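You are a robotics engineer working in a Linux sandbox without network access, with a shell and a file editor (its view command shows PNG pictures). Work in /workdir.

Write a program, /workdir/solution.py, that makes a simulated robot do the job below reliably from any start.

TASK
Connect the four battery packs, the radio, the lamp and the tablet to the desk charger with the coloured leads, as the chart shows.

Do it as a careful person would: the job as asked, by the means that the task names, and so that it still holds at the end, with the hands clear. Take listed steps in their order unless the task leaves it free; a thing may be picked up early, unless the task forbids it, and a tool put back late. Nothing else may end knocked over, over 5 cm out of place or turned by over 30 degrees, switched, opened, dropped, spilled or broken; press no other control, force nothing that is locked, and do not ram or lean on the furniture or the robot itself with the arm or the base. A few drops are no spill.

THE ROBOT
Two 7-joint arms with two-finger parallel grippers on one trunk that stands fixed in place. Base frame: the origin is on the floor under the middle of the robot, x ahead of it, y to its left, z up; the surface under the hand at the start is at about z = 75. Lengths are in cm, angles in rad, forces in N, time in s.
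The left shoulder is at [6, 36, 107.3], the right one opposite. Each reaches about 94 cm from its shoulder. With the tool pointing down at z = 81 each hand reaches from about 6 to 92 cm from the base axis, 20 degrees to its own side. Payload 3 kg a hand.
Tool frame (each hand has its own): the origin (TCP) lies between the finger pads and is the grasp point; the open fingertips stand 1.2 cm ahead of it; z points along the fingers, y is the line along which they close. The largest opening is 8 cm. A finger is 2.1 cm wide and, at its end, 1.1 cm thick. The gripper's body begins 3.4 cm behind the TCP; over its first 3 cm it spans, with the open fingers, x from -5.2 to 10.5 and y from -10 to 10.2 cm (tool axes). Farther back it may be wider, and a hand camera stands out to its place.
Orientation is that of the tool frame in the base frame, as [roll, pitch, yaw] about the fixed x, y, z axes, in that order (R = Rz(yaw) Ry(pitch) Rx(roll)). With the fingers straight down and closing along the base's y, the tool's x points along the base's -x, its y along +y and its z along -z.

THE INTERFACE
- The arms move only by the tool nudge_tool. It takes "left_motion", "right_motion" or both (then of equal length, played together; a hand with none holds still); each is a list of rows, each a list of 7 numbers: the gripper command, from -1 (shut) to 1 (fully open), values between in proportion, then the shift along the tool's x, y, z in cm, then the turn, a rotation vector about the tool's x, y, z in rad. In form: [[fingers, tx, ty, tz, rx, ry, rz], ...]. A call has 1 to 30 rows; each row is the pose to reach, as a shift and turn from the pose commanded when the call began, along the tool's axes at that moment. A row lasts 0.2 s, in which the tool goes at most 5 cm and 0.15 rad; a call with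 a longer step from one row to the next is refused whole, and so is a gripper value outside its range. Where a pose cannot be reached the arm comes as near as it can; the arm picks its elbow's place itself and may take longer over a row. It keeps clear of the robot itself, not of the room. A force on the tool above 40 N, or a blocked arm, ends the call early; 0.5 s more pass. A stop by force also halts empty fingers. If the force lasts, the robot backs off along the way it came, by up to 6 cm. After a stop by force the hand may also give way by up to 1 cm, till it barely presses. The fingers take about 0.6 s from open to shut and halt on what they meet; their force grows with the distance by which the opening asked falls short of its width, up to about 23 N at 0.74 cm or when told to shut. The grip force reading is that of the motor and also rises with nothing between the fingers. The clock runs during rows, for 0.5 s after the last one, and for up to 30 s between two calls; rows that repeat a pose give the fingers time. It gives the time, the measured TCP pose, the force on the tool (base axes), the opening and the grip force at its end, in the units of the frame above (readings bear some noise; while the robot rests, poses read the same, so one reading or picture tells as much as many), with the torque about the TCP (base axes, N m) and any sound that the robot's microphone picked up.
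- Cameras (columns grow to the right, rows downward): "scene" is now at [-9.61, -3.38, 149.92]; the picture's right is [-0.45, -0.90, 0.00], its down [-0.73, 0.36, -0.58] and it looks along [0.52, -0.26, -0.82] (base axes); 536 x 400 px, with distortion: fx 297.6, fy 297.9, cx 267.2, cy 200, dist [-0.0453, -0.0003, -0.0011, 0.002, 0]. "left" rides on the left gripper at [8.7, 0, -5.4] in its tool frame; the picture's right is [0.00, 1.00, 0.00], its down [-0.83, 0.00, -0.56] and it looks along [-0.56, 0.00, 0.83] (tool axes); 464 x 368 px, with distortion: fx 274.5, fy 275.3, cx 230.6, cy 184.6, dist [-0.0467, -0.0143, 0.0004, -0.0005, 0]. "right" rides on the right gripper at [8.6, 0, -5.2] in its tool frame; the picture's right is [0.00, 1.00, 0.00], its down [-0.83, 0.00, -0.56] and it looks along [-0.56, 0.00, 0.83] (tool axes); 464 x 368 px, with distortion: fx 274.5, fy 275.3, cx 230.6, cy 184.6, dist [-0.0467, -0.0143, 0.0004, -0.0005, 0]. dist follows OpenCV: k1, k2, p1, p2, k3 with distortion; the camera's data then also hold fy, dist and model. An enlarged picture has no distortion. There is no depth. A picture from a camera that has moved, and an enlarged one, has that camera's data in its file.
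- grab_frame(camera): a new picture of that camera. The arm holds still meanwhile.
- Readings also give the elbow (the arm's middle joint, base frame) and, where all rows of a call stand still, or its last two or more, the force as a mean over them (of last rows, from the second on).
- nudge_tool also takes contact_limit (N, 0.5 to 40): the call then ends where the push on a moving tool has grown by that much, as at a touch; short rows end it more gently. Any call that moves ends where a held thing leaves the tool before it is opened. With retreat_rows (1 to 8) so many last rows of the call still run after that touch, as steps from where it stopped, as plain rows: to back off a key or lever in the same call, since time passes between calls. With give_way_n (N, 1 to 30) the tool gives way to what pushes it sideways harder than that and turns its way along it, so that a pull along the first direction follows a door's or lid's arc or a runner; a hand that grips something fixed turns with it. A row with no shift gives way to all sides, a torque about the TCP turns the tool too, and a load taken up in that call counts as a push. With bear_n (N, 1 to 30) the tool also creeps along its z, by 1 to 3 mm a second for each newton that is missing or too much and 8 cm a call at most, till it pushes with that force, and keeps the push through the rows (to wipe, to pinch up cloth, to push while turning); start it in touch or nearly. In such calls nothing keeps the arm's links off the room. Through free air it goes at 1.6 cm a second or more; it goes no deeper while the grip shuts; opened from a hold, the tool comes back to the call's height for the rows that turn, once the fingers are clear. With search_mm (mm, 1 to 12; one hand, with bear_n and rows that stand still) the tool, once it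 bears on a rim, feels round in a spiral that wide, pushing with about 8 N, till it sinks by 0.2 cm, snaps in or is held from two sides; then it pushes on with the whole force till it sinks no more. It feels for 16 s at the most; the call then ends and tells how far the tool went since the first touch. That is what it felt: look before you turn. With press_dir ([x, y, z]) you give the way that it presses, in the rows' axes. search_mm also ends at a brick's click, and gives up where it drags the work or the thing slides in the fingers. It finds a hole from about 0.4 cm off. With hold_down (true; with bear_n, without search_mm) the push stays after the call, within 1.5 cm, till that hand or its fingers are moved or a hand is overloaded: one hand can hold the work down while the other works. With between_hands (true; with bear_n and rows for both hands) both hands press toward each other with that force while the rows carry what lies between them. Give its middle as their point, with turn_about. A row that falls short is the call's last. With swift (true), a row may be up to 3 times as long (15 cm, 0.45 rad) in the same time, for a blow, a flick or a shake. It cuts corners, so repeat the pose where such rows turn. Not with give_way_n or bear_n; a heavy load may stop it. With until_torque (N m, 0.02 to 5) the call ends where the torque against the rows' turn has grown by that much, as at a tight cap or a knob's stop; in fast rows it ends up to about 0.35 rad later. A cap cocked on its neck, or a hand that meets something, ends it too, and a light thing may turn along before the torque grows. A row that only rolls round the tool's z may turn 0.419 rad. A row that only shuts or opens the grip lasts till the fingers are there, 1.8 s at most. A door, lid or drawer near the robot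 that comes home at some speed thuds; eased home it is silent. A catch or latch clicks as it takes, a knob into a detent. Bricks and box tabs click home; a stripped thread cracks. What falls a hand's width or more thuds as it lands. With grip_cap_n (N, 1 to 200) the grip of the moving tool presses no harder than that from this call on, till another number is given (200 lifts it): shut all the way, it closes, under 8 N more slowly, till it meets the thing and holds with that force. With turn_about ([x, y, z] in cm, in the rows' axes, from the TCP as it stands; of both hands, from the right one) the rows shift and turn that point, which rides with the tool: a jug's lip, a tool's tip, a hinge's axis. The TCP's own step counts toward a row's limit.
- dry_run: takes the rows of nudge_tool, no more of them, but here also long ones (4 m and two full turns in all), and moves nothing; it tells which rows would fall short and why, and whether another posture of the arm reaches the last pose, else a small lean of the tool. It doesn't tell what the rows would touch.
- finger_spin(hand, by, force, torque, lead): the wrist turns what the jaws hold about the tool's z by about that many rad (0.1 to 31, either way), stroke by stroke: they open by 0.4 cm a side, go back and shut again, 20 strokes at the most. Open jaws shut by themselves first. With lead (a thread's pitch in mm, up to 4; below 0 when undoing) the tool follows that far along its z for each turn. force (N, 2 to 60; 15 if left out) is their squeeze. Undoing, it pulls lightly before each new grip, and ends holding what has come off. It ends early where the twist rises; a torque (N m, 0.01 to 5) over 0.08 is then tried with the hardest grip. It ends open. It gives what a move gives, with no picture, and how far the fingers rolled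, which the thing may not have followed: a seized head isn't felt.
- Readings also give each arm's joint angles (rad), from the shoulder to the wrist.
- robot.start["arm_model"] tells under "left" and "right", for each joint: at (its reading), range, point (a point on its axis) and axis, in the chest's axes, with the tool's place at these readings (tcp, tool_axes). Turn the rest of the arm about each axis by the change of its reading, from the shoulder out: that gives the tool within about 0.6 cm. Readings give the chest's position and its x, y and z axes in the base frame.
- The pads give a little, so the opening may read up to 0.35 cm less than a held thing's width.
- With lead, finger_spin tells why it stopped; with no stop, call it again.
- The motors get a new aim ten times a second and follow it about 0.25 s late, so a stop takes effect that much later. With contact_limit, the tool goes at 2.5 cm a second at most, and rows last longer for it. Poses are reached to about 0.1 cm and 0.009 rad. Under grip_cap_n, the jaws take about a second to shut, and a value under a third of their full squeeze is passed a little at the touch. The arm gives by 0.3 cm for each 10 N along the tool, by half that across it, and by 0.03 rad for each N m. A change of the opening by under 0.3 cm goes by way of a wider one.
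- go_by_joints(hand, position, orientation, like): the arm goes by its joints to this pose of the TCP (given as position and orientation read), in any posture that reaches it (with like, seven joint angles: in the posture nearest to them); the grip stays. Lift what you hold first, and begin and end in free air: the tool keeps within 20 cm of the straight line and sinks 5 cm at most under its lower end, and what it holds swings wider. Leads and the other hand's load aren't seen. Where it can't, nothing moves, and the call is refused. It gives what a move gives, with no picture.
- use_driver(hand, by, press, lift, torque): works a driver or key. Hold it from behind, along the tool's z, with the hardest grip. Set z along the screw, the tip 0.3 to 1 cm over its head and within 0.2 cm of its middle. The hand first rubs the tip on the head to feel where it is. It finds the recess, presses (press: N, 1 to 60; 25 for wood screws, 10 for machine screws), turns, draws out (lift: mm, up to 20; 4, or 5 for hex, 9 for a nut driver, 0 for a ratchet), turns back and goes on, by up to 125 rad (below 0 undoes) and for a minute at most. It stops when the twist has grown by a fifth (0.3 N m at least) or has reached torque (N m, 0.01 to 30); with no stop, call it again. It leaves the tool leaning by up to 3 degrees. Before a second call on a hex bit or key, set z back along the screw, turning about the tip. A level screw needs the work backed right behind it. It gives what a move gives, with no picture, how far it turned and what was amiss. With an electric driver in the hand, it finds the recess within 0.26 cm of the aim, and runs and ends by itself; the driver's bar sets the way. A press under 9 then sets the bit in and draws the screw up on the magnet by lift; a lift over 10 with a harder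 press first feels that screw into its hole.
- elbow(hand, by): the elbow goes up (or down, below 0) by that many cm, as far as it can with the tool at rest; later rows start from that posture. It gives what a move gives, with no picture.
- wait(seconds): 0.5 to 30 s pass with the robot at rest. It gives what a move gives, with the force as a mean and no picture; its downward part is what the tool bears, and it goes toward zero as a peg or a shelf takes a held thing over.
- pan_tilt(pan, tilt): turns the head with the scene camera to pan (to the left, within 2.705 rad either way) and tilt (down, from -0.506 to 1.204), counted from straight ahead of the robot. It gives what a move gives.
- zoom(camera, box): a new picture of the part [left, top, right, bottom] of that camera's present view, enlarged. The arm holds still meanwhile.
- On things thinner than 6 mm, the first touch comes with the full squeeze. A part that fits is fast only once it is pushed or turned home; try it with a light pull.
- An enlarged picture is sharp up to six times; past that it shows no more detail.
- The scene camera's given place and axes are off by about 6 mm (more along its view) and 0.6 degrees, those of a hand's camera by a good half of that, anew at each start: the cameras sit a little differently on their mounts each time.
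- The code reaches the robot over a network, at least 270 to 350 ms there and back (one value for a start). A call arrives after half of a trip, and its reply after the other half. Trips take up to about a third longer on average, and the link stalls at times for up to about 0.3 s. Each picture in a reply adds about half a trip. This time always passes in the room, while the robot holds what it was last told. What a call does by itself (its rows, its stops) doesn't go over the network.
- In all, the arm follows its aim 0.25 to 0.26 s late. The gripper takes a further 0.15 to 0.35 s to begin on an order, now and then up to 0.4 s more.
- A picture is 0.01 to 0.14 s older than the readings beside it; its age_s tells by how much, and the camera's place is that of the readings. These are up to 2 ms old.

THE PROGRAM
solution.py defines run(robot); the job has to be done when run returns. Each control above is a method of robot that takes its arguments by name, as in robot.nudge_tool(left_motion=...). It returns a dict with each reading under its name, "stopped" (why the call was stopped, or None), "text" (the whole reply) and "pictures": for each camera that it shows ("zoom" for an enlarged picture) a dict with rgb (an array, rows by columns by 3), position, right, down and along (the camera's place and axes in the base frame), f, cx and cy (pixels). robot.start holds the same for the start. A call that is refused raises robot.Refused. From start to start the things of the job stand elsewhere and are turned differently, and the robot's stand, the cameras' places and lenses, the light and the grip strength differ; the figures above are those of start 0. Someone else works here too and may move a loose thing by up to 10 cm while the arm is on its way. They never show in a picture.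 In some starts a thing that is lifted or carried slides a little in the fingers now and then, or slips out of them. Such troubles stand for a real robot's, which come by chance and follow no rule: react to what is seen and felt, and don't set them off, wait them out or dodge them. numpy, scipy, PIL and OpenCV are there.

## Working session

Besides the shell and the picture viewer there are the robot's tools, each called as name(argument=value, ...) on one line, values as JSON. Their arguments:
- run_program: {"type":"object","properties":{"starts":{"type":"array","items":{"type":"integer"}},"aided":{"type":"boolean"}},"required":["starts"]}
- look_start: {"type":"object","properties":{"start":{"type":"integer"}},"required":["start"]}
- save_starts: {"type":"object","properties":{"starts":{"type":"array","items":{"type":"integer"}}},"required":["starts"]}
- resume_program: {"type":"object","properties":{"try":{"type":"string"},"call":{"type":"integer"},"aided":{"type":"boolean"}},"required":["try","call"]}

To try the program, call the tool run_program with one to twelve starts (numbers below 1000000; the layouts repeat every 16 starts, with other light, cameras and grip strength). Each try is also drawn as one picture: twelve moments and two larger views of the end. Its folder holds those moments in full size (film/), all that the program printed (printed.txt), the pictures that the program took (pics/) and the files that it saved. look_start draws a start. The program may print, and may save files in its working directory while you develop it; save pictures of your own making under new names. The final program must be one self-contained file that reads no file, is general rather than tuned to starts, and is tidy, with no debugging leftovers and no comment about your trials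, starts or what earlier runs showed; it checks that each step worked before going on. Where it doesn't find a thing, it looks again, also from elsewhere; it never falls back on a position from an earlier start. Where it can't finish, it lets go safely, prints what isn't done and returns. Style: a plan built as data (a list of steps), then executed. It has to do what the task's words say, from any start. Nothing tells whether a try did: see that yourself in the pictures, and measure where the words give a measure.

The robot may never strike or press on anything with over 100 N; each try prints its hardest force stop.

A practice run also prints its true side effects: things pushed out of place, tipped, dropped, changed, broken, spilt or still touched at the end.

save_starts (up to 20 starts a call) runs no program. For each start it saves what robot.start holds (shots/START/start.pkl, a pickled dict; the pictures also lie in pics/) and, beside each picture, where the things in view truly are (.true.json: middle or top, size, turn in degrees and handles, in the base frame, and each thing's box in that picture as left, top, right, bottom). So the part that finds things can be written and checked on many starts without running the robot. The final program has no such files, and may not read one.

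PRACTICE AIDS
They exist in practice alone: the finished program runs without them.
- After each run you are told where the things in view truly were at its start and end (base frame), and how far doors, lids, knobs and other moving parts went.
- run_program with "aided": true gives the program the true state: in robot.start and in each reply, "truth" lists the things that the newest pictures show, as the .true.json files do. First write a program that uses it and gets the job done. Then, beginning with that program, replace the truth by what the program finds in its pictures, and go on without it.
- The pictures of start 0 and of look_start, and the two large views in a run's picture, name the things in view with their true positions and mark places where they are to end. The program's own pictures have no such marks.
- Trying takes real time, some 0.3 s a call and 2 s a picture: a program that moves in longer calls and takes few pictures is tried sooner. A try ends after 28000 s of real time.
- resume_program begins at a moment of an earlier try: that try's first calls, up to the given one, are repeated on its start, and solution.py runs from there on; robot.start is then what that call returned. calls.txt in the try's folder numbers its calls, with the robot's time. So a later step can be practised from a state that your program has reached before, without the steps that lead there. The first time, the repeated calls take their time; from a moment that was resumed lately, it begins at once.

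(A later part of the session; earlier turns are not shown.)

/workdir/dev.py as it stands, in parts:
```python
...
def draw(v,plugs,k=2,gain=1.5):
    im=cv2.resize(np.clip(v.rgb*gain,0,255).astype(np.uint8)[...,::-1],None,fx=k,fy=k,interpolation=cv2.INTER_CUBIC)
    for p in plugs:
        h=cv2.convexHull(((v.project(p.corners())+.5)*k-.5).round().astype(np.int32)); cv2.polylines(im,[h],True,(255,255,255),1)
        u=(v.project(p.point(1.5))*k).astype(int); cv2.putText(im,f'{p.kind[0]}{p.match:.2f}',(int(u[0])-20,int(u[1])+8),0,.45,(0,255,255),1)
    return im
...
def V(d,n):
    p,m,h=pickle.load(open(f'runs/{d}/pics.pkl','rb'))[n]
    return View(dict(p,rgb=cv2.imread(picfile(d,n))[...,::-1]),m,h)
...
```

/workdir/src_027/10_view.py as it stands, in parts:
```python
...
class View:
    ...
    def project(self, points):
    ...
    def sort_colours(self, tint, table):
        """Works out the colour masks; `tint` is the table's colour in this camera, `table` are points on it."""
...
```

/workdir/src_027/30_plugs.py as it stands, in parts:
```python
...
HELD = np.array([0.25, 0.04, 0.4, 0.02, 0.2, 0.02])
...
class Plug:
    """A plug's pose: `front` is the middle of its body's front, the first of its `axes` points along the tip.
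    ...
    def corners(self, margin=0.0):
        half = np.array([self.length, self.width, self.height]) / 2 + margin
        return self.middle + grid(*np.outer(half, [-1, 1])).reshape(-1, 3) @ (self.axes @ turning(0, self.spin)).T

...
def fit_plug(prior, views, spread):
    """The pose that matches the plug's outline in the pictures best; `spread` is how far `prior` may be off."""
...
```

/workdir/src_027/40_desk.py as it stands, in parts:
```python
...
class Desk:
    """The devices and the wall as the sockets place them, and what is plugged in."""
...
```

```bash
cd /workdir && sed -n 286,306p src/50_job.py; cat src/60_plan.py src/45_grasp.py
```

```text
        if anchor is None or attempt % 3 == 2:
            return self.topple(plug, (-1) ** attempt)
        log("UNTWIST")  #DBG
        self.held = plug.seen_from(hand.position, hand.rotation)
        hand.shift(1.8 * UP, step=0.5, rest=0, contact_limit=SNAG_FORCE)
        self.put_down(socket, anchor - (18, np.copysign(12, plug.middle[1] - anchor[1]), 0))

    def topple(self, plug, side):
        """Opens the fingers and tips over the plug between them."""
        hand, desk = self.hand, self.desk
        log("TOPPLE")  #DBG
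        hand.grip(plug.width + 1)
        lowest = finger_points(*hand.aim, hand.width)[:, 2].min()
        start = hand.aim[0] + (desk.top + 0.65 * plug.width - lowest) * UP
        sweep = side * (hand.width / 2 + 1.2) * hand.rotation[:, 1] * (1, 1, 0)
        end = start + sweep if desk.room(start + sweep, hand.rotation, hand.width) > 0.2 else start - sweep
        hand.move(start, end, step=0.4, contact_limit=SNAG_FORCE)

    def free_lead(self, socket):
        """Lifts the held plug high, so that its lead slips out from under others, unless it is plugged in."""
        hand, desk = self.hand, self.desk
# ---------------------------------------------------------------- the plan

Step = namedtuple("Step", "action socket")
ROUNDS = 5


def order_ends(worker, colour):
    """The lead's two sockets in the order that disturbs its other end least; round plugs may swap sockets."""
    desk, lying = worker.desk, worker.desk.lying
    sockets = worker.loose(colour)
    if sum(socket in lying for socket in sockets) < 2:
        return sorted(sockets, key=lambda socket: socket not in lying)
    plugs = [lying[socket] for socket in sockets]
    options = []
    for pairing in (plugs, plugs[::-1]) if plugs[0].kind == "round" else (plugs,):
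        for (first, plug), (second, other) in itertools.permutations(zip(sockets, pairing)):
            goal = desk.sockets[first]
            before, between, after = plug.middle[1] - other.middle[1], goal[1] - other.middle[1], goal[1] - desk.sockets[second][1]
            cost = 2 * (before * between < 0) + 0.7 * (between * after < 0) + max(0, abs(between) - 15) / 6
            cost += 3 * (before * between < 0 and between * after < 0)
            cost += (abs(between) < 3) * (6 if other.middle[0] > desk.face - 8 else 1.5)
            grasps = plan_grasp(desk, plug, first), plan_grasp(desk, left_lying(other, goal), second)
            cost += (grasps[0].cost if grasps[0] else 50) + (grasps[1].cost if grasps[1] else 5)
            options.append((cost, {first: plug, second: other}))
    log("ENDS", colour, [(round(float(c), 1), [(s, round(float(p.middle[1]), 1)) for s, p in o.items()]) for c, o in options])  #DBG
    best = min(options, key=lambda option: option[0])[1]
    lying.update(best)
    return list(best)


def hindrance(worker, earlier, later):
    """How much harder it is to take up a lead that lies under a later one."""
    desk = worker.desk
    cost = min(3, np.sum(desk.cuts(earlier) & (desk.leads[later] > 0.6)) / 12)
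    for plug in filter(None, map(worker.desk.lying.get, worker.loose(earlier))):
        zone = plug.front + grid(np.linspace(-3, 0.5, 15), np.linspace(-1.8, 1.8, 19), 0) @ plug.axes.T
        cost += 10 * desk.look_up(desk.leads[later], zone).mean()
    return cost


def order_leads(worker):
    """The open leads in the order in which the fewest plugs have to make way for the others' loops."""
    colours = worker.open_leads()
    pairs = list(itertools.permutations(colours, 2))
    hindrances = {pair: hindrance(worker, *pair) for pair in pairs}
    depths = {(earlier, socket): worker.in_the_way(socket, [worker.sockets_for(earlier)])
              for earlier, later in pairs for socket in worker.loose(later)}
    sockets = {colour: worker.loose(colour) for colour in colours}

    def cost(order):
        retreats = [max(depths[earlier, socket] for earlier in order[:number])
                    for number, colour in enumerate(order) if number for socket in sockets[colour]]
        return sum(1 + retreat / 6 for retreat in retreats if retreat > 0) + sum(map(hindrances.get, itertools.combinations(order, 2)))

    order = min(itertools.permutations(colours), key=cost)
    log("ORDER", order, round(float(cost(order)), 1), {p: round(float(hindrances[p]), 1) for p in itertools.combinations(order, 2) if hindrances[p] > 0.3})  #DBG
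    return order


def plan_parking(worker):
    """A step for each plug that would get under the loop of an earlier lead; the farthest back go first."""
    worker.order = order_leads(worker)
    sockets = [socket for colour in worker.order for socket in worker.loose(colour)
               if worker.in_the_way(socket, worker.leads_before(colour)) > 0]
    sockets.sort(key=lambda socket: worker.desk.lying[socket].middle[0])
    log("PARK", [(s, worker.colour_of[s], round(float(worker.in_the_way(s, worker.leads_before(worker.colour_of[s]))), 1)) for s in sockets])  #DBG
    return [Step(Worker.park, socket) for socket in sockets]


def plan_leads(worker):
    """For each open socket, lead by lead: clear the place for the lead's loop, then put the plug in."""
    worker.order = order_leads(worker)
    sockets = [socket for colour in worker.order for socket in order_ends(worker, colour)]
    log("PLAN", sockets)  #DBG
    return [Step(action, socket) for socket in sockets for action in (Worker.make_way, Worker.plug_in)]


def execute(worker, plan):
    """Does the steps in their order; breaks off if a plug is heard to come out of its socket."""
    for step in plan:
        if worker.hand.heard_pop:
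            return
        try:
            step.action(worker, step.socket)
        except Trouble as trouble:
            print(f"{step.socket}: {trouble}")
            log("GAVE UP", step, trouble)  #DBG


def run(robot):
    worker = Worker(robot)
    try:
        worker.make_room()
        worker.survey()
        for _ in range(ROUNDS):
            if worker.open_leads():
                for planner in (plan_parking, plan_leads):
                    worker.find_plugs()
                    execute(worker, planner(worker))
                worker.inspect()
    except (Trouble, robot.Refused) as trouble:
        print("Stopped:", trouble)
        log(traceback.format_exc())  #DBG
    with contextlib.suppress(Trouble):
        worker.withdraw()
    missing = [socket for socket in PLUG_FOR if not worker.desk or socket not in worker.desk.plugged]
    print("Not connected: " + ", ".join(missing) if missing else "All leads are connected.")
    log("END", missing)  #DBG
# ---------------------------------------------------------------- grasps

Grasp = namedtuple("Grasp", "position rotation opening cost")

WEAK_PATCH, FIRM_PATCH, REGRASP_COST, HOPELESS, OVER_CABLES, OVER_TABLE = 0.25, 0.42, 2.5, 9.0, 0.45, 0.1

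# spare opening and the hand's shift to the left; the wide ones sweep a plug away from the wall as they shut
JAWS = ((0.55, 0), (1.2, 0), (1.2, 0.3), (1.2, -0.3), (2.0, 0.6), (2.0, -0.6), (3.4, 1.3), (4.8, 2.0), (6.2, 2.7))


def choices(turns, pitches, rolls, backs, lifts):
    """Rows of: turn against the plug, pitch, roll, TCP behind the plug's front, fingertips' lift, and JAWS."""
    return np.array([(*hold, *jaws) for *hold, jaws in itertools.product(turns, pitches, rolls, backs, lifts, JAWS)])


PLUG_CHOICES = choices(np.linspace(-0.6, 0.6, 9), (0, 0.2, 0.35, 0.48, 0.55), (0, 0.08, -0.08, 0.15, -0.15, 0.28, -0.28),
                       (1.0, 1.85, 2.05, 2.3), (0, OVER_CABLES))
CABLE_CHOICES = choices(np.linspace(-0.8, 0.8, 9), (0, 0.15, 0.3), (0,), (1.4,), (0,))


def tip_depth(pitch):
    """How far the fingertips' lowest corner is below the TCP."""
    return PAD_HALF_WIDTH * np.abs(np.sin(pitch)) + PAD_REACH * np.cos(pitch)


def patch(held):
    """The area in which each pad touches the held plug."""
    steps = (np.arange(20) + 0.5) / 20
    side = held.front + grid(-steps * held.length, 0, (steps - 0.5) * held.height) @ held.axes.T
    return np.mean((np.abs(side[..., 0]) < PAD_HALF_WIDTH) & (np.abs(side[..., 2]) < PAD_REACH)) * held.length * held.height


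def clutter(desk, plug):
    """Maps of what is in the fingers' way: cables low enough to pass over, and what stands higher."""
    low, high = np.zeros((2, *desk.table.shape[:2]), np.float32)
    part = desk.around(plug.middle, 10)
    along, aside, _ = np.moveaxis((desk.table[part] - plug.front) @ level(plug.yaw), -1, 0)
    fringe = (np.abs(aside) < plug.width / 2 + 0.3) & (along < 1.2) & (along > -4.2)
    body = (np.abs(aside) < plug.width / 2 - 0.15) & (along < -0.15) & (along > 0.15 - plug.length)
    for colour, lead in desk.leads.items():
        itself = fringe if colour == plug.colour else fringe & ~body & (colour == "black")
        lead = np.clip(2 * lead[part] - 0.5, 0, 1) * ~itself
        low[part] = np.maximum(low[part], lead)
        high[part] = np.maximum(high[part], ndimage.grey_dilation(np.maximum(ndimage.grey_opening(lead, 7), lead * body), 3))
    for other in desk.lying.values():
        if np.linalg.norm(other.middle - plug.middle) > 1:
            high[part] = np.maximum(high[part], np.linalg.norm((desk.table[part] - other.point(other.tip / 2))[..., :2], axis=-1) < 0.6)
    for seated in desk.plugged.values():
        offset = desk.table[part] - seated.front
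        high[part] = np.maximum(high[part], 4 * ((np.abs(offset[..., 1]) < 0.6) & (offset[..., 0] > -8)))
    return low, high


def hand_poses(desk, plug, rows):
    """The hand's positions, rotations and openings for these choices."""
    turn, pitch, roll, back, lift, spare, aside = rows.T
    yaw, grip = plug.yaw + turn, plug.point(-1.4)
    openings = plug.width + spare + 2.0 * np.abs(np.sin(turn)) + plug.height * np.abs(np.sin(roll - plug.roll)) / 2
    lowest = desk.top + OVER_TABLE + lift + tip_depth(pitch) + (openings / 2 + FINGER_THICKNESS) * np.abs(np.sin(roll))
    heights = np.maximum(lowest, grip[2] - plug.height / 2 + tip_depth(pitch) - 0.2)
    sideways = aside + (heights - grip[2]) * np.tan(roll)
    positions = grip - (back - 1.4)[:, None] * heading(yaw) + sideways[:, None] * heading(yaw + np.pi / 2)
    positions[:, 2] = heights
    return positions, attitude(yaw, pitch, roll), openings


def cheapest(desk, plug, rows, cost):
    """The best of the choices that leave the hand room, once what is in the fingers' way is counted; or None."""
    turn, _, roll, _, lift, spare, aside = rows.T
    positions, rotations, openings = hand_poses(desk, plug, rows)
    tilt, fold = np.clip(plug.roll, -0.3, 0.3) * plug.tilted, spare_fold(positions, rotations)
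    raised = lift + (plug.width + 1.5 + 2 * np.maximum(0, aside * np.sign(roll))) * np.abs(roll) - 5 * np.maximum(0, tilt * roll)
    possible = (openings <= 8) & (np.abs(plug.yaw + turn) < 2.2) & (raised <= max(0, plug.height - 0.4)) & (fold > 0)
    cost = np.where(possible, cost + 1.5 * np.abs(turn) + 4 * turn ** 2 + 6 * np.abs(roll - tilt) + lift
                    + 0.3 * np.abs(spare - 1.2) + 0.4 * (spare < 1) + 0.3 * np.abs(aside) + 0.3 * np.maximum(0, 4 - fold), np.inf)
    low, high = clutter(desk, plug)
    x, y = grid(np.linspace(-1, 1, 9) * PAD_HALF_WIDTH, np.linspace(-1, 1, 25), 0).reshape(-1, 3).T[:2]
    best, order = None, np.argsort(cost)
    for some in np.split(order, np.arange(250, len(order), 250)):
        bound = best.cost if best else HOPELESS
        if cost[some[0]] > bound:
            break
        hull = hull_points(positions[some], rotations[some]).min(1)
        keep = (hull[:, 2] > desk.top + 0.4) & (hull[:, 1] > desk.wall + 0.45) & (spare_reach(positions[some], rotations[some]) > 0)
        some, close = some[keep], hull[keep, 2] < desk.top + 1.3
        span = openings[some, None] / 2 + FINGER_THICKNESS + 0.15
        tips = np.stack(np.broadcast_arrays(x, y * span, PAD_REACH), -1) @ rotations[some].transpose(0, 2, 1) + positions[some, None]
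        above = tips[..., 2] - desk.top
        in_the_way = desk.look_up(low, tips) * np.where(above < OVER_CABLES + 0.05, 1, 0.1) + 2 * desk.look_up(high, tips) * (above < 1.5)
        total = cost[some] + 0.4 * close + 16 * span[:, 0] * in_the_way.mean(1)
        some, total = some[total < bound], total[total < bound]
        if len(some):
            total[desk.room(positions[some], rotations[some], openings[some]) < 0.3] = np.inf
            if np.isfinite(total.min()):
                n = some[total.argmin()]
                best = Grasp(positions[n], rotations[n], openings[n], total.min())
                chosen = rows[n]  #DBG
    log("    grasp", plug, (chosen.round(2).tolist(), round(float(best.cost), 2)) if best else None)  #DBG
    return best


@functools.cache
def hold_costs(desk, kind, socket, tilted):
    """For each of PLUG_CHOICES, how badly the plug would then sit in the fingers for this socket, if there is one."""
    plug = Plug(None, kind, np.zeros(3), np.eye(3))
    _, pitch, roll, back, lift, _, _ = PLUG_CHOICES.T
    holds, which = np.unique(np.c_[pitch, back, lift + np.abs(roll) * (0.5 if tilted else plug.width + 1.5) / 2], axis=0, return_inverse=True)
    extra = []
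    for tilt, behind, above in holds:
        front = np.array([behind, 0, plug.height / 2 - tip_depth(tilt) - OVER_TABLE - above])
        held = plug.at(front, np.eye(3)).seen_from(np.zeros(3), attitude(0, tilt))
        area = patch(held)
        lean = None if area < FIRM_PATCH + 0.05 else desk.way_in(held, socket) if socket else 0
        extra.append(np.inf if area < WEAK_PATCH else REGRASP_COST if lean is None else 0.15 * lean)
    return np.array(extra)[which.ravel()] + 0.8 * np.abs(pitch - (0.35 if socket else 0.2)) + 0.5 * np.abs(back - 1.85)


def plan_grasp(desk, plug, socket, misses=0):
    """The best way to take a plug for this socket, or None; after a miss the choice is varied."""
    cost = hold_costs(desk, plug.kind, socket, plug.tilted).copy()
    chance = np.random.default_rng(misses)
    for column in PLUG_CHOICES.T if misses else ():
        values, which = np.unique(column, return_inverse=True)
        cost += 0.5 * chance.random(len(values))[which]
    return cheapest(desk, plug, PLUG_CHOICES, cost)


def cable_pieces(desk, plug):
    """Pieces of a plug's cable, each with its distance from the plug's middle and the heading that leads there."""
    lead = ndimage.uniform_filter(desk.leads[plug.colour], 3)[::2, ::2]
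    points, clearness = desk.table[::2, ::2][lead > 0.4], lead[lead > 0.4]
    if len(points) < 20:
        return
    tree = cKDTree(points)
    along = dijkstra(tree.sparse_distance_matrix(tree, 1.3).tocsr(), indices=tree.query(plug.middle)[1])
    for distance in range(4, 23):
        ring = np.abs(along - distance) < 0.3
        if ring.any():
            near = tree.query_ball_point(points[np.argmax(ring * clearness)], 1.1)
            toward = (along[near].mean() - along[near]) @ points[near] if np.ptp(along[near]) > 1.2 else None
            if toward is not None:
                yaw = np.arctan2(toward[1], toward[0])
                facing = np.arctan(np.tan(yaw))
                front = points[near].mean(0) + CABLE_RADIUS * UP + 1.4 * heading(facing)
                yield distance, yaw, Plug(plug.colour, "cable", front, level(facing))


def plan_drag(desk, plug, anchor, misses=0):
    """Where to pinch a plug's cable, and the hand's poses that then draw the plug into the open; or None."""
    cost, chance = 2 * CABLE_CHOICES[:, 1], np.random.default_rng(misses)
    pinches = [(cheapest(desk, piece, CABLE_CHOICES, cost + 0.2 * distance + chance.random() * min(3, misses)), distance, yaw)
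               for distance, yaw, piece in cable_pieces(desk, plug)]
    pinches = [pinch for pinch in pinches if pinch[0]]
    ends = desk.spots(29, 2.0)
    for grasp, distance, yaw in sorted(pinches, key=lambda pinch: pinch[0].cost)[:3]:
        toward = (plug.middle - ends) * (1, 1, 0)
        far, yaws = np.linalg.norm(toward, axis=1), np.arctan2(toward[:, 1], toward[:, 0])
        cost = desk.crowding(plug.colour, ends + distance * heading(yaws)) + 0.1 * far + 5 * np.maximum(0, np.abs(yaws) - 1)
        cost[far < distance + 3.5] = np.inf
        if anchor is not None:
            cost[np.linalg.norm(ends - anchor, axis=1) > CABLE_LENGTH - distance] = np.inf
        start = grasp.position + 1.2 * UP, grasp.rotation
        facing = np.arctan2(-grasp.rotation[0, 1], grasp.rotation[1, 1])
        for n in np.argsort(cost)[:min(40, np.isfinite(cost).sum())]:
            turned = np.clip(facing + np.angle(np.exp(1j * (yaws[n] - yaw))), -1.5, 1.5)
            poses = [start] + poses_along(start, [(np.r_[ends[n, :2], start[0][2]], attitude(turned))], 1.0)
            if desk.room(*map(np.array, zip(*poses)), np.zeros(len(poses))).min() > 0.3:
                log("    drag", distance, grasp.position, "->", ends[n], round(float(turned), 2), round(float(cost[n]), 1))  #DBG
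                return grasp, poses, plug.at(ends[n] + (distance + plug.length / 2) * heading(yaws[n]), level(yaws[n]))
    return None


def left_lying(plug, anchor):
    """Roughly how a plug will lie once the other end of its lead is at `anchor`."""
    apart = plug.middle[1] - anchor[1]
    share = np.clip((abs(apart) - 10) / 22, 0, 1)
    yaw = (1 - share) * plug.yaw + share * np.copysign(1.35, apart)
    return plug.at(plug.middle + heading(yaw) * plug.length / 2, level(yaw))
```

```bash
cd /workdir && cat src/30_plugs.py src/40_desk.py
```

```text
# ---------------------------------------------------------------- plugs

# length, width and height of the body, length of the metal tip
PLUG_SIZES = {"round": (2.4, 1.1, 1.1, 0.9), "flat": (2.3, 1.6, 0.9, 0.95), "small": (2.3, 1.3, 0.9, 0.7),
              "cable": (2.8, 0.4, 0.4, 0.0)}
BOOT_LENGTH, CABLE_RADIUS, BODY_ROUNDING = 0.95, 0.2, 0.2
MAP_STEP = 0.1

# how far a plug's pose may be off before a picture: along, aside, up, roll, pitch, yaw
LYING = np.array([1.0, 1.0, 0.1, 0.06, 0.05, 0.5])
LEANING = np.array([1.0, 1.0, 0.5, 0.4, 0.2, 0.5])
HELD = np.array([0.25, 0.04, 0.4, 0.02, 0.2, 0.02])
SEATED = np.array([0.6, 0.1, 0.05, 0.03, 0.03, 0.05])


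class Plug:
    """A plug's pose: `front` is the middle of its body's front, the first of its `axes` points along the tip.

    `spin` turns the body of a round plug about its tip, which makes no difference to the socket.
    """

    def __init__(self, colour, kind, front, axes, spin=0.0):
        self.colour, self.kind, self.front, self.axes, self.spin, self.match = colour, kind, front, axes, spin, 0.0
        self.length, self.width, self.height, self.tip = PLUG_SIZES[kind]
        self.yaw, self.roll = np.arctan2(axes[1, 0], axes[0, 0]), -np.arctan2(axes[2, 1], axes[2, 2])
        self.middle, self.tilted = self.point(-self.length / 2), kind != "round" and abs(self.roll) > 0.2
    def __repr__(self):  #DBG
        return f"{self.colour} {self.kind} {self.front} ypr {Rotation.from_matrix(self.axes).as_euler('ZYX')} m{self.match:.2f}"  #DBG

    def point(self, along):
        return self.front + along * self.axes[:, 0]

    def at(self, front, axes):
        return Plug(self.colour, self.kind, front, axes, self.spin)

    def moved(self, by):
        return self.at(self.front + self.axes @ by[:3], self.axes @ Rotation.from_rotvec(by[3:]).as_matrix())

    def seen_from(self, position, rotation):
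        """The plug in the frame of a hand with this pose."""
        return self.at((self.front - position) @ rotation, rotation.T @ self.axes)

    def carried_by(self, position, rotation):
        """A held plug in the base frame, for this pose of the hand."""
        return self.at(position + rotation @ self.front, rotation @ self.axes)

    def hand_pose(self, front, axes):
        """The pose of the hand that puts a held plug there."""
        rotation = axes @ self.axes.T
        return front - rotation @ self.front, rotation

    def corners(self, margin=0.0):
        half = np.array([self.length, self.width, self.height]) / 2 + margin
        return self.middle + grid(*np.outer(half, [-1, 1])).reshape(-1, 3) @ (self.axes @ turning(0, self.spin)).T

    def parts(self):
        """Body, boot and the cable's beginning, each as the points of a convex core and a radius around it."""
        ring = np.roll(heading(np.arange(8) * np.pi / 4), 1, -1) @ self.axes.T
        rear, end = self.point(-self.length), self.point(-self.length - BOOT_LENGTH)
        return [(self.corners(-BODY_ROUNDING), BODY_ROUNDING), (np.r_[rear + 0.38 * ring, end + 0.26 * ring], 0.0),
                (np.array([end, end - self.axes[:, 0]]), CABLE_RADIUS)]


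def level(yaw=0.0, pitch=0.0, roll=0.0):
    """The axes of a plug that was level and pointed ahead, after the hand has turned it by these angles."""
    return attitude(yaw, pitch, roll) @ attitude().T


def hull_distance(points, corners):
    """Signed distance of plane points from the convex hull of `corners`."""
    start = corners[cv2.convexHull(corners.astype(np.float32), returnPoints=False)[:, 0]]
    ex, ey = (np.roll(start, -1, 0) - start).T[..., None]
    dx, dy = points[:, 0] - start[:, :1], points[:, 1] - start[:, 1:]
    along = np.clip((dx * ex + dy * ey) / (ex * ex + ey * ey + 1e-9), 0, 1)
    distance = np.sqrt(((dx - along * ex) ** 2 + (dy - along * ey) ** 2).min(0))
    side = dx * ey - dy * ex
    return np.where((side < 0).all(0) | (side > 0).all(0), -distance, distance)


class Outline:
    """What a picture shows within `reach` of a plug, on a plane through it that faces the camera."""

    STEP = 0.06

    def __init__(self, view, plug, reach):
        self.eye, self.centre = view.position, plug.middle
        self.sight = (self.centre - self.eye) / np.linalg.norm(self.centre - self.eye)
        across = np.cross(view.axes[:, 1], self.sight)
        across /= np.linalg.norm(across)
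        self.plane = np.array([across, np.cross(self.sight, across)])
        solid = np.concatenate([self.flatten(core)[0] for core, _ in plug.parts()[:2]])
        spans = [np.arange(low - reach - 0.2, high + reach + 0.2, self.STEP) for low, high in zip(solid.min(0), solid.max(0))]
        flat = np.stack(np.meshgrid(*spans, indexing="ij"), -1)
        own, seen = view.sample(self.centre + flat @ self.plane, view.masks[plug.colour])
        hidden = view.sample(self.centre + flat @ self.plane, view.covered(plug.colour))[0]
        if plug.colour == "black":
            own = ndimage.grey_closing(own, 7)
        self.points, usable = flat.reshape(-1, 2), (seen & (hidden < 0.3)).ravel()
        distance = self.distance(plug, 2)
        self.visible = usable[distance < 0].mean()
        cable, scale = self.flatten(np.array([plug.point(-plug.length - BOOT_LENGTH - more) for more in (0.4, 2.5)]))
        usable &= (distance < reach) & ((hull_distance(self.points, cable) > 0.45 * scale) | (distance < -0.1))
        self.points, self.own = self.points[usable], own.ravel()[usable]

    def flatten(self, points):
        rays = points - self.eye
        scale = (self.centre - self.eye) @ self.sight / (rays @ self.sight)
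        return rays @ self.plane.T * scale[:, None], scale.mean()

    def distance(self, plug, count=3):
        flat = [(*self.flatten(core), radius) for core, radius in plug.parts()[:count]]
        return np.min([hull_distance(self.points, core) - radius * scale for core, scale, radius in flat], 0)


def fit_plug(prior, views, spread):
    """The pose that matches the plug's outline in the pictures best; `spread` is how far `prior` may be off."""
    by = np.zeros(6)
    for reach, softness in ((0.7, 0.16), (0.45, 0.09), (0.3, 0.06)):
        plug = prior.moved(by)
        outlines = [Outline(view, plug, reach) for view in views]
        if min(len(outline.own) for outline in outlines) < 80:
            return plug
        own = np.concatenate([outline.own for outline in outlines])
        distance, *nudged = [np.concatenate([outline.distance(pose) for outline in outlines])
                             for pose in [plug] + [prior.moved(by + nudge) for nudge in 0.02 * np.eye(6)]]
        slope, weight, change = (np.array(nudged) - distance).T / 0.02, 6 * softness, np.zeros(6)
        for _ in range(6):
            edge = np.tanh((distance + slope @ change) / softness)
            jacobian = slope * (0.5 * (edge * edge - 1) / softness)[:, None]
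            change -= np.linalg.solve(weight * jacobian.T @ jacobian + np.diag(spread ** -2.0),
                                      weight * jacobian.T @ (0.5 - 0.5 * edge - own) + (by + change) / spread ** 2)
            change = np.clip(change, -reach, reach)
        by += change
    plug = prior.moved(by)
    overlaps = [np.array([0.5 - 0.5 * np.tanh(outline.distance(plug) / softness), outline.own]) for outline in outlines]
    plug.match = min(pair.min(0).sum() / (pair.max(0).sum() + 1e-6) for pair in overlaps)
    plug.match *= min(1, 0.4 + max(outline.visible for outline in outlines))
    return plug


def plug_filters(yaw):
    """Averaging kernels for the two halves of a plug's body, its boot, and the places that it leaves free."""
    span = np.arange(-26, 27) * MAP_STEP
    x, y = np.meshgrid(span, span, indexing="ij")
    along, aside = x * np.cos(yaw) + y * np.sin(yaw), np.abs(y * np.cos(yaw) - x * np.sin(yaw))
    zones = ((0, 1.0, 0, 0.46), (-1.0, 0, 0, 0.46), (-2.5, -1.4, 0, 0.2), (1.6, 2.3, 0, 0.46), (-2.4, -1.7, 0.55, 0.9))
    masks = [(along > a) & (along <= b) & (aside >= c) & (aside < d) for a, b, c, d in zones]
    return [(mask / mask.sum()).astype(np.float32).ravel() for mask in masks]


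PLUG_YAWS = np.arange(-18, 18) * np.pi / 18
PLUG_FILTERS = np.array([plug_filters(yaw) for yaw in PLUG_YAWS]).transpose(1, 2, 0)


def spot_plugs(view, colour, kinds, table):
    """What may be plugs of that colour on `table` (a grid MAP_STEP apart), each as {kind: its fit as that kind}."""
    own, seen = view.sample(table + 0.6 * UP, view.masks[colour])
    if colour == "black":
        own = ndimage.grey_closing(own, 4)
    own = np.pad(own * seen, 26)
    filled = np.maximum(own, 0.5 * np.pad(view.sample(table + 0.6 * UP, view.covered(colour))[0] * seen, 26))
    solid = ndimage.uniform_filter(own, 9)[26:-26:2, 26:-26:2]
    spots = 2 * np.argwhere(solid > 0.45)[np.argsort(-solid[solid > 0.45])[:1200]]
    if not len(spots):
        return []
    own, filled = (np.array([image[i:i + 53, j:j + 53].ravel() for i, j in spots]) for image in (own, filled))
    front, rear, boot, ahead, beside = PLUG_FILTERS
    score = np.minimum(filled @ front, filled @ rear) + 0.4 * filled @ boot - 0.6 * own @ ahead - 0.5 * own @ beside
    found, tried = [], []
    for n in np.argsort(-score.max(1)):
        middle, yaw = table[tuple(spots[n])], PLUG_YAWS[score[n].argmax()]
        if score[n].max() < 0.7 or len(tried) == 4:
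            break
        if all(np.linalg.norm(middle - other) > 1.1 for other in tried):
            tried.append(middle)
            guesses = [Plug(colour, kind, middle + heading(yaw) * 1.15 + UP * PLUG_SIZES[kind][2] / 2, level(yaw))
                       for kind in set(kinds)]
            found.append({guess.kind: fit_plug(guess, [view], LYING) for guess in guesses})
            log("      cand", round(float(score[n].max()), 2), list(found[-1].values()))  #DBG
    return found


def best_plugs(spotted, kinds):
    """Of the spotted ones, the different plugs that match the kinds best; one for each kind, or None."""
    def worth(plugs):
        real = [plug for plug in plugs if plug]
        if any(np.linalg.norm(a.middle - b.middle) < 1.0 for a, b in itertools.combinations(real, 2)):
            return -1
        return sum(plug.match - 0.66 for plug in real)

    return max(itertools.product(*([None] + [fits[kind] for fits in spotted] for kind in kinds)), key=worth)
# ---------------------------------------------------------------- the desk

SHOULDER = np.array([6.0, -36.0, 107.3])
SOCKET_HEIGHT, CABLE_LENGTH, WALL_BESIDE_TABLET, WALL_BESIDE_PACKS = 3.6, 38.5, 8.9, 68.0

# first and last socket of a thing, how far it reaches beyond them, how far behind the faces it begins, its height
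BLOCKS = (("pack 1", "pack 4", 2.0, 0.0, 7.2), ("port 1", "port C", 2.8, 0.0, 6.7), ("radio", "radio", 4.2, 0.0, 8.6),
          ("lamp", "lamp", 3.2, 0.0, 5.6), ("lamp", "lamp", 1.0, 0.3, 11.3), ("lamp", "lamp", 2.0, 0.6, 11.3),
          ("lamp", "lamp", 3.0, 1.2, 11.3), ("tablet", "tablet", 4.4, 0.0, 6.0),
          ("tablet", "tablet", 4.4, 1.7, 7.0), ("tablet", "tablet", 4.4, 3.2, 8.3), ("tablet", "tablet", 4.4, 4.5, 9.8),
          ("pack 1", "tablet", 0.0, 11.0, 32.0))

# turns of a plug (yaw, pitch, roll) with which it still goes into its socket, the straightest first
LEANS = ((0, 0, 0), (0, 0.04, 0), (0, 0, -0.07), (-0.06, 0, 0.06), (-0.11, 0, 0.12), (-0.12, 0, 0.14),
         (0, 0.09, 0), (0, 0.04, -0.13))


def hand_hull():
    """Points on the gripper's body, its camera and the wrist, in the tool frame."""
    middle = ((1.6, 2.35), (2.45, 2.5), (3.45, 3.0), (4.25, 3.65), (5.2, 4.55), (5.2, 7.0))
    sides = ((1.6, 2.55), (2.5, 2.9), (3.3, 3.3), (4.3, 4.3), (4.6, 5.3), (4.6, 7.0))
    ends = ((1.6, 3.0), (2.5, 3.3), (3.25, 4.05), (4.0, 5.0), (4.0, 7.5))
    body = [(side * x, y, -back) for y in np.linspace(-9.6, 9.6, 17) for side in (1, -1)
            for x, back in (middle if abs(y) < 2.5 else sides if abs(y) < 7 else ends)]
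    camera = [(x, y, -back) for x, back in ((8.0, 3.9), (10.4, 5.55), (10.4, 8.0)) for y in (-2.5, 0, 2.5)]
    wrist = [heading(np.arange(12) * np.pi / 6) * radius - back * UP for radius, back in ((6.0, 14), (7.5, 23))]
    return np.concatenate([body, camera, grid([-2, 2], [-10.2, 10.2], -9).reshape(-1, 3), *wrist])


HULL = hand_hull()


def hull_points(positions, rotations):
    return positions[..., None, :] + HULL @ np.swapaxes(rotations, -1, -2)


def finger_points(positions, rotations, openings):
    """Points on the fingers, for one pose or for many."""
    finger = np.array([(x, y, z) for x in (-PAD_HALF_WIDTH, PAD_HALF_WIDTH)
                       for y, z in ((0, PAD_REACH), (FINGER_THICKNESS, PAD_REACH), (0, 0), (1.4, 0), (2.4, -1.6))])
    finger = finger + np.multiply.outer(openings, LEFT / 2)[..., None, :]
    return positions[..., None, :] + np.concatenate([finger, finger * (1, -1, 1)], -2) @ np.swapaxes(rotations, -1, -2)


def spare_reach(positions, rotations):
    """How much farther the arm could stretch."""
    along = rotations[..., 2]
    wrist = positions - 21.0 * along - SHOULDER
    ahead = (wrist * along).sum(-1)
    return 71.0 - np.hypot(np.sqrt((wrist * wrist).sum(-1) - ahead * ahead) - 8.8, ahead)


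def spare_fold(positions, rotations):
    """How much closer to the shoulder the wrist could come."""
    return np.linalg.norm((positions - 21.0 * rotations[..., 2] - SHOULDER)[..., :2], axis=-1) - 19.5


class Desk:
    """The devices and the wall as the sockets place them, and what is plugged in."""

    def __init__(self, sockets):
        self.sockets, self.plugged, self.lying = sockets, {}, {}
        self.face, _, height = np.median(list(sockets.values()), 0)
        self.top, self.wall = height - SOCKET_HEIGHT, sockets["tablet"][1] - WALL_BESIDE_TABLET
        self.edge = sockets["pack 1"][1] + 8.5
        self.table = grid(np.arange(self.face - 33, self.face - 0.4, MAP_STEP),
                          np.arange(self.wall + 0.2, self.edge, MAP_STEP), self.top)
        self.leads = {colour: np.zeros(self.table.shape[:2], np.float32) for colour in COLOURS}
        self.loops = {}
        self.blocks = [((self.face + behind, sockets[last][1] - beyond, 0),
                        (self.face + 40, sockets[first][1] + beyond, self.top + tall))
                       for first, last, beyond, behind, tall in BLOCKS]
        self.blocks.append(((-100, -200, 0), (200, self.wall, 300)))

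    def room(self, positions, rotations, openings, plugs=True):
        """How far the hand stays from the devices, the wall and the plugs in their sockets."""
        points = np.concatenate([hull_points(positions, rotations), finger_points(positions, rotations, openings)], -2)
        blocks = list(self.blocks)
        for plug in self.plugged.values() if plugs else ():
            corners = plug.corners()
            blocks.append(((corners[:, 0].min() - BOOT_LENGTH, corners[:, 1].min(), 0), corners.max(0)))
        points = np.moveaxis(points, -1, 0).astype(np.float32, order="C")
        room = np.inf
        for low, high in np.array(blocks, np.float32):
            x, y, z = (np.maximum(start - along, along - end) for along, start, end in zip(points, low, high))
            room = np.minimum(room, np.maximum(np.maximum(x, y), z).min(-1))
        return room

    def shapes(self):
        """The corners of boxes that hold the devices."""
        return [grid([low[0] - 0.5, low[0] + 8], [low[1] - 0.6, high[1] + 0.6], [self.top, high[2]]).reshape(-1, 3)
                for low, high in self.blocks[:-2]]

    def off_the_wall(self, position, rotation, margin=1.2):
        """The pose, shifted to the left if the hand would come closer to the wall."""
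        return position + LEFT * max(0, self.wall + margin - hull_points(position, rotation)[:, 1].min()), rotation

    def way_in(self, held, socket):
        """The number of the first lean with which the hand can bring the held plug home, or None."""
        for number, lean in enumerate(LEANS):
            position, rotation = held.hand_pose(self.sockets[socket], level(*lean))
            if self.room(position, rotation, held.width, plugs=False) > 0.2 and spare_reach(position, rotation) > 0:
                return number
        return None

    def around(self, place, reach):
        """The slices of the table's grid within `reach` of a place."""
        middle = (place[:2] - self.table[0, 0, :2]) / MAP_STEP
        return tuple(slice(int(np.clip(at - reach / MAP_STEP, 0, size - 2)), int(max(2, at + reach / MAP_STEP)))
                     for at, size in zip(middle, self.table.shape))

    def note_leads(self, view):
        """Takes over from a picture from above where the leads lie."""
        blocked, seen = view.sample(self.table + 0.3 * UP, view.blocked)
        seen &= blocked == 0
        pixels = view.project(self.table + 0.3 * UP).astype(np.float32)
        for colour, lead in self.leads.items():
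            lead[seen] = cv2.remap(view.masks[colour], pixels, None, cv2.INTER_LINEAR)[seen]

    def cuts(self, colour):
        """A map of where this lead is seen cut in two, as by another one that lies on it."""
        pieces, count = ndimage.label(self.leads[colour] > (0.6 if colour == "black" else 0.35), np.ones((3, 3)))
        pieces *= (np.bincount(pieces.ravel()) > (130 if colour == "black" else 60))[pieces]
        return ndimage.maximum_filter(pieces, 17) > ndimage.minimum_filter(np.where(pieces, pieces, count + 1), 17)

    def loop(self, sockets):
        """Points along a lead as it will lie when it is in both sockets."""
        ends = np.array([self.sockets[socket] for socket in sockets])
        half = abs(ends[0, 1] - ends[1, 1]) / 2
        depth = np.sqrt(max(9, 2 * (CABLE_LENGTH / np.pi) ** 2 - half ** 2))
        return ends.mean(0) - 3.3 * FORWARD - (depth, half, 0) * heading(np.linspace(-np.pi / 2, np.pi / 2, 40))

    def expect_loop(self, colour, sockets):
        line = np.round((self.loop(sockets) - self.table[0, 0])[:, 1::-1] / MAP_STEP).astype(np.int32)
        self.loops[colour] = cv2.polylines(np.zeros_like(self.leads[colour]), [line], False, 1.0, 4)

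    def sweep(self, sockets, ys):
        """How far before the faces a lead in these sockets can come to lie, at these places along the row."""
        first, second = (self.sockets[socket][1] for socket in sockets)
        half = abs(first - second) / 2
        share = np.maximum(0, 1 - ((ys - (first + second) / 2) / (half + 4)) ** 2)
        return (share > 0) * (3.3 + np.sqrt(share * ((CABLE_LENGTH / 2) ** 2 - half ** 2 - SOCKET_HEIGHT ** 2)))

    def intrusion(self, leads, points):
        """How far these points on the table lie within the loops of leads, each given by its sockets."""
        depth = np.max([np.zeros(points.shape[:-1]), *(self.sweep(sockets, points[..., 1]) for sockets in leads)], 0)
        return np.where(depth > 0, points[..., 0] - (self.face - depth), -np.inf)

    def look_up(self, image, points):
        """The values of a map of the table at these points."""
        at = np.round((points[..., :2] - self.table[0, 0, :2]) / MAP_STEP).astype(int)
        at = np.clip(at, 0, np.array(image.shape) - 1)
        return image[at[..., 0], at[..., 1]]

    def spots(self, depth, step):
        """Places on the table, clear of the devices and the wall, up to `depth` before the sockets."""
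        return grid(np.arange(self.face - depth, self.face - 7, step), np.arange(self.wall + 11.5, self.edge - 4, step),
                    self.top).reshape(-1, 3)

    def crowding(self, colour, places):
        """How bad these places are for a plug: other leads lie or will lie there, or the hand has little room."""
        others = sum(lead + 0.5 * self.loops[other] for other, lead in self.leads.items() if other != colour)
        crowd = ndimage.uniform_filter(others, (45, 45)) + 0.5 * ndimage.uniform_filter(others, (20, 20))
        return (60 * self.look_up(crowd, places) + 2 * np.maximum(0, self.wall + 13 - places[:, 1])
                + 1.5 * np.maximum(0, places[:, 0] - (self.face - 8)))

    def free_spot(self, colour, near, anchor):
        """A place for a plug in the open, near a place and not too far from the plug at `anchor`, if there is one."""
        spots = self.spots(23, 0.5)
        cost = self.crowding(colour, spots) + 0.25 * np.linalg.norm((spots - near)[:, :2], axis=1)
        if anchor is not None:
            cost += np.maximum(0, np.linalg.norm(spots - anchor, axis=1) - 0.7 * CABLE_LENGTH)
        return spots[cost.argmin()]

    def parking_spot(self, plug, leads, others):
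        """A place behind a plug for it to wait, outside the loops of `leads` and apart from the `others`."""
        spots = self.spots(25, 0.5)
        cost = self.crowding(plug.colour, spots) + np.abs(spots - plug.middle) @ (0.15, 0.3, 0)
        cost += 3 * np.maximum(0, self.intrusion(leads, spots + 2.4 * FORWARD))
        cost += 0.5 * np.maximum(0, 3 - spare_fold(spots - 0.7 * FORWARD, attitude(0, 0.45)))
        for other in others:
            apart = (spots - other.middle)[:, :2]
            if other.colour == plug.colour:
                cost += 1.5 * np.maximum(0, 4.5 - apart[:, 1] * np.sign(plug.middle[1] - other.middle[1]))
            else:
                cost += 2 * np.maximum(0, 4.5 - np.linalg.norm(apart, axis=1))
        return spots[cost.argmin()]
```

```bash
cd /workdir && cat src/10_view.py src/15_colours.py; cat tr.sh ev.sh mv.sh sh.py mos.py
```

```text
# ---------------------------------------------------------------- pictures

class View:
    """A picture with its camera; `mount` corrects its given place and axes, `hidden` are hulls to ignore."""

    def __init__(self, picture, mount, hidden):
        self.picture, self.hidden = picture, hidden
        self.rgb = np.asarray(picture["rgb"], np.float32)
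        self.focal = np.array([picture["f"], picture.get("fy", picture["f"])], float)
        self.centre = np.array([picture["cx"], picture["cy"]], float)
        dist = picture.get("dist")
        self.dist = np.zeros(5) if dist is None else np.asarray(dist, float)
        self.set_mount(mount)

    def set_mount(self, mount):
        self.mount = mount  #DBG
        axes = np.array([self.picture[k] for k in ("right", "down", "along")], float).T
        self.position = np.asarray(self.picture["position"], float) + axes @ mount[:3]
        self.axes = axes @ Rotation.from_rotvec(mount[3:6]).as_matrix()

    def project(self, points):
        q = (np.asarray(points, float) - self.position) @ self.axes
        depth = np.maximum(q[..., 2], 0.5)
        x, y = q[..., 0] / depth, q[..., 1] / depth
        k1, k2, p1, p2, k3 = self.dist
        r2 = np.minimum(x * x + y * y, 1.6)
        gain = 1 + r2 * (k1 + r2 * (k2 + r2 * k3))
        xd = x * gain + 2 * p1 * x * y + p2 * (r2 + 2 * x * x)
        yd = y * gain + 2 * p2 * x * y + p1 * (r2 + 2 * y * y)
        return np.stack([xd, yd], -1) * self.focal + self.centre

    def rays(self, pixels):
        matrix = np.array([[self.focal[0], 0, self.centre[0]], [0, self.focal[1], self.centre[1]], [0, 0, 1]])
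        xy = cv2.undistortPoints(np.asarray(pixels, float).reshape(-1, 1, 2), matrix, self.dist)[:, 0]
        return np.c_[xy, np.ones(len(xy))] @ self.axes.T

    def on_plane(self, pixels, axis, value):
        """Where the pixels' rays meet the plane `coordinate[axis] == value`."""
        rays = self.rays(pixels)
        return self.position + rays * ((value - self.position[axis]) / rays[:, axis])[:, None]

    def sample(self, points, image=None):
        """The picture (or an image of its size) at a grid of points, and which of them are in it."""
        image = self.rgb if image is None else image
        uv = self.project(points).astype(np.float32)
        height, width = image.shape[:2]
        inside = (uv[..., 0] >= 0) & (uv[..., 0] <= width - 1) & (uv[..., 1] >= 0) & (uv[..., 1] <= height - 1)
        return cv2.remap(image, uv[..., 0], uv[..., 1], cv2.INTER_LINEAR, borderMode=cv2.BORDER_REPLICATE), inside

    def mask_of(self, hulls):
        mask = np.zeros(self.rgb.shape[:2], np.float32)
        for corners in hulls:
            if ((corners - self.position) @ self.axes[:, 2]).min() > 1:
                cv2.fillConvexPoly(mask, cv2.convexHull(self.project(corners).round().astype(np.int32)), 1.0)
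        return mask

    def sort_colours(self, tint, table):
        """Works out the colour masks; `tint` is the table's colour in this camera, `table` are points on it."""
        self.blocked = self.mask_of(self.hidden)
        shade, seen = self.sample(table)
        shade = shade[seen & (self.sample(table, self.blocked)[0] == 0)] / tint
        brightness = np.percentile(shade.min(-1), 70) if len(shade) > 20 else 0.7
        white = tint * np.clip(brightness, 0.3, 2.0)
        self.masks = colour_masks(cv2.GaussianBlur(self.rgb, (0, 0), 0.6), white)
        for mask in self.masks.values():
            mask *= 1 - self.blocked
        self.coloured = sum(self.masks[colour] for colour in HUES)
        return self

    def others(self, colour):
        """Where leads of another colour are; black ones are left out, as shadows look like them."""
        return np.minimum(self.coloured - (0 if colour == "black" else self.masks[colour]), 1)

    def covered(self, colour):
        """Where something of this colour may be hidden."""
        return np.maximum(self.others(colour), self.blocked)


def peaks(score, floor, size):
    rows, cols = np.nonzero((score == ndimage.maximum_filter(score, size)) & (score > floor))
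    return sorted(zip(rows, cols), key=lambda at: -score[at])
# ---------------------------------------------------------------- colours

# hue, how far it may be off (degrees), full saturation
HUES = {"red": (0, 11, 0.7), "orange": (22, 11, 0.7), "yellow": (45, 12, 0.7),
        "green": (127, 40, 0.48), "blue": (217, 18, 0.65), "purple": (254, 18, 0.45)}
COLOURS = (*HUES, "black")


def colour_masks(rgb, white):
    """For each lead colour, how much of each pixel (0 to 1) has it; `white` is the light background's colour."""
    red, green, blue = np.moveaxis(rgb / np.asarray(white, np.float32), -1, 0)
    warm, fresh = red - (green + blue) / 2, (green - blue) * 0.866
    value = np.maximum(np.maximum(red, green), blue)
    hue, chroma = np.degrees(np.arctan2(fresh, warm)), np.hypot(warm, fresh)
    saturation = chroma / (value + 0.05)
    masks = {}
    for colour, (middle, reach, full) in HUES.items():
        off = np.abs((hue - middle + 180) % 360 - 180)
        masks[colour] = (np.clip((saturation / full - 0.2) / 0.6, 0, 1) * np.clip((reach - off) / 4 + 0.5, 0, 1)
                         * np.clip((chroma - 0.05) / 0.05, 0, 1))
    masks["black"] = np.clip((0.52 - value) / 0.24, 0, 1) * np.clip((0.13 - chroma) / 0.05, 0, 1)
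    return masks
#!/bin/bash
# tr.sh run : trouble summary per start
for d in runs/$1_start*; do echo "== ${d#runs/}: $(grep -c DONE $d/log.txt) done, $(grep -c 'STEP slide' $d/log.txt) parks; $(awk '/^STEP/{st=$2" "$3" "$4} /^TROUBLE|^CAUGHT|^UNTWIST|^FREE|^TOPPLE|^MAKE WAY|^UNWIND|^GAVE|heard: pop|leant|blocked/{s=$0; if (s ~ /heard: pop/) s="POP"; gsub(/TROUBLE |the /,"",s); if (st!=last) printf "\n   %d %s: ", NR, st; last=st; printf "%s; ", substr(s,1,26)}' $d/log.txt | cut -c1-${2:-330})"; done
#!/bin/bash
# ev.sh run_start from to : events without moves
sed -n "$2,$3p" runs/$1/log.txt | grep -vE "^ +[0-9]+s |cand|swing|touch off|PIC|CHECK|second look|held |patch|pushed" | sed 's/ \+/ /g; s/ypr \[ \?\([-0-9.]*\) [^]]*\]/y\1/g' | cut -c1-${4:-200}
#!/bin/bash
# mv.sh run_start from to : events with moves, short
sed -n "$2,$3p" runs/$1/log.txt | grep -vE "cand|touch off" | sed 's/ \+/ /g; s/err \[[^]]*\]//; s/stopped in row.*/STOP/; s/ypr \[ \?\([-0-9.]*\) [^]]*\]/y\1/g' | cut -c1-${4:-170}
# sh.py run cols gain n...
import sys
from dev import *
d,cols,gain=sys.argv[1],int(sys.argv[2]),float(sys.argv[3]); ims=[]
for n in sys.argv[4:]:
    dd,n=(n.split(':') if ':' in n else (d,n))
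    im=np.clip(cv2.imread(picfile(dd,int(n)))*gain,0,255).astype(np.uint8)
    cv2.putText(im,str(n),(3,16),0,0.6,(0,255,255),2); ims.append(im)
while len(ims)%cols: ims.append(np.zeros_like(ims[0]))
H=max(i.shape[0] for i in ims);W=max(i.shape[1] for i in ims)
ims=[np.pad(i,((0,H-i.shape[0]),(0,W-i.shape[1]),(0,0))) for i in ims]
cv2.imwrite('m.png',np.vstack([np.hstack(ims[i:i+cols]) for i in range(0,len(ims),cols)]))
# mos.py run:a,b,c run:a,b,c ... -> rectified mosaics
from dev import *
ims=[]
for arg in sys.argv[2:]:
    d,ns=arg.split(':'); mount,sock=pickle.load(open(f'runs/{d}/desk.pkl','rb')); desk=Desk(sock)
    g=grid(np.arange(desk.face+3,desk.face-36,-.12),np.arange(desk.edge+3,desk.edge+3-88,-.12),desk.top+.3)
    best=np.full(g.shape[:2],1e9); out=np.zeros(g.shape[:2]+(3,),np.float32)
    for n in ns.split(','):
        v=V(d,int(n)); im,seen=v.sample(g); bl=v.sample(g,v.mask_of(v.hidden[:4]))[0]
        dist=np.abs(g[...,1]-v.position[1])+1e3*(bl>0)+1e10*~seen
        im=im*170/np.percentile(v.rgb,75)
        out[dist<best]=im[dist<best]; best=np.minimum(best,dist)
    im=np.clip(out,0,255).astype(np.uint8)[...,::-1].copy()
    cv2.putText(im,arg,(3,16),0,0.5,(0,255,255),2); ims.append(im)
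cols=int(sys.argv[1])
while len(ims)%cols: ims.append(np.zeros_like(ims[0]))
H=min(i.shape[0] for i in ims);W=min(i.shape[1] for i in ims)
cv2.imwrite('m.png',np.vstack([np.hstack([i[:H,:W] for i in ims[i:i+cols]]) for i in range(0,len(ims),cols)]))
```

```bash
cd /workdir && grep -nE "held |patch|PIC .* (examine|look)|STEP|TROUBLE" runs/028_start159/log.txt | sed 's/ \+/ /g' | awk '/STEP deliver tablet/{f=1} f' | head -50 | cut -c1-240
```

```text
1100:STEP deliver tablet green misses 0
1104: PIC 89 look
1112: PIC 90 look
1126:TROUBLE the plug stands on its side
1127:STEP deliver tablet green misses 1
1131: PIC 91 look
1139: PIC 92 look
1152:TROUBLE the plug stands on its side
1153:STEP deliver tablet green misses 2
1157: PIC 93 look
1166: PIC 94 look
1176: PIC 95 look
1177: held green small [ 54.31 -53.1 80.89] ypr [-0. 0.65 -0. ] m0.00 -> green small [ 54.52 -53.09 81.11] ypr [-0. 0.58 0. ] m0.80 by [0.04 0.01 0.3 ]
1178: patch 0.63 lean None
1179:TROUBLE the plug needs a better grip
1184:STEP deliver tablet green misses 0
1188: PIC 96 look
1195: PIC 97 look
1206: PIC 98 look
1207: held green small [ 54.45 -53.1 80.74] ypr [ 0. 0.63 -0. ] m0.00 -> green small [ 54.78 -53.09 81.15] ypr [0. 0.47 0. ] m0.78 by [0.02 0.01 0.53]
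1208: patch 0.78 lean None
1209:TROUBLE the plug needs a better grip
1214:STEP deliver tablet green misses 0
1218: PIC 99 look
1224: PIC 100 look
1234: PIC 101 look
1235: held green small [ 54.34 -53.26 80.82] ypr [-0.01 0.64 -0. ] m0.00 -> green small [ 54.59 -53.25 81.12] ypr [-0.01 0.58 0. ] m0.81 by [0.02 0.01 0.38]
1236: patch 1.03 lean None
1237:TROUBLE the plug needs a better grip
1242:STEP deliver tablet green misses 0
1246: PIC 102 look
1252: PIC 103 look
1263: PIC 104 look
1264: held green small [ 54.27 -53.2 80.68] ypr [0. 0.63 0. ] m0.00 -> green small [ 54.43 -53.18 80.84] ypr [0. 0.58 0. ] m0.82 by [0.04 0.01 0.22]
1265: patch 0.57 lean None
1266:TROUBLE the plug needs a better grip
1278: PIC 105 look
1284: PIC 106 look
1290: PIC 107 look
1295: PIC 108 look
1299: PIC 109 look
1303: PIC 110 look
1305: PIC 111 look
1310: PIC 112 look
1312: PIC 113 look
1316: PIC 114 look
1322:STEP deliver tablet green misses 0
1324: PIC 115 look
1332: PIC 116 look
1343: PIC 117 look
```

```bash
cd /workdir && cat > t30.py <<'E'
# held fits offline
from dev import *
import builtins
log=lambda *a:None
def cases(d):
    out=[];pic=None
    tint=pickle.load(open(f'runs/{d}/tint.pkl','rb')); desk=Desk(pickle.load(open(f'runs/{d}/desk.pkl','rb'))[1])
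    lines=open(f'runs/{d}/log.txt').read().split('\n')
    for i,l in enumerate(lines):
        m=re.match(r'\s+PIC (\d+)',l)
        if m: pic=int(m[1])
        m=re.match(r'\s+held (\w+) (\w+) \[(.*?)\] ypr \[(.*?)\].*by \[(.*?)\]',l)
        if m:
            f=np.array(m[3].split(),float); e=np.array(m[4].split(),float)
            after=[x for x in lines[i+1:i+30] if 'pushed' in x or 'TROUBLE' in x][:1]
            out.append((pic,Plug(m[1],m[2],f,Rotation.from_euler('ZYX',e).as_matrix()),np.array(m[5].split(),float),after))
    return out,tint,desk
def view(d,pic,tint,desk):
    v=V(d,pic); return v.sort_colours(tint,desk.table[::5,::5])
if __name__=='__main__':
    d=sys.argv[1]; cs,tint,desk=cases(d); ims=[]
    for pic,p,by,after in cs:
        if len(sys.argv)>2 and str(pic) not in sys.argv[2:]: continue
        v=view(d,pic,tint,desk); s=fit_plug(p,[v],HELD)
        print(pic,p.colour,p.kind,by,p.axes.T@(s.front-p.front),round(s.match,2),after)
        im=draw(v,[s],1); h=cv2.convexHull(v.project(p.corners()).round().astype(np.int32)); cv2.polylines(im,[h],True,(0,0,255),1); ims.append(im)
    ims=ims[:6]
    while len(ims)%3: ims.append(ims[0]*0)
    cv2.imwrite('m.png',np.vstack([np.hstack(ims[i:i+3]) for i in range(0,len(ims),3)]))
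E
python t30.py 028_start159 95 98 101 104 117
```

```text
95 green small [0.04 0.01 0.3 ] [0.041 0.01  0.298] 0.8 ['TROUBLE the plug needs a better grip']
98 green small [0.02 0.01 0.53] [0.028 0.014 0.524] 0.77 ['TROUBLE the plug needs a better grip']
101 green small [0.02 0.01 0.38] [0.021 0.008 0.385] 0.81 ['TROUBLE the plug needs a better grip']
104 green small [0.04 0.01 0.22] [0.033 0.014 0.229] 0.82 ['TROUBLE the plug needs a better grip']
117 green small [0.03 0.01 0.29] [0.038 0.014 0.277] 0.82 ['TROUBLE the plug needs a better grip']
```

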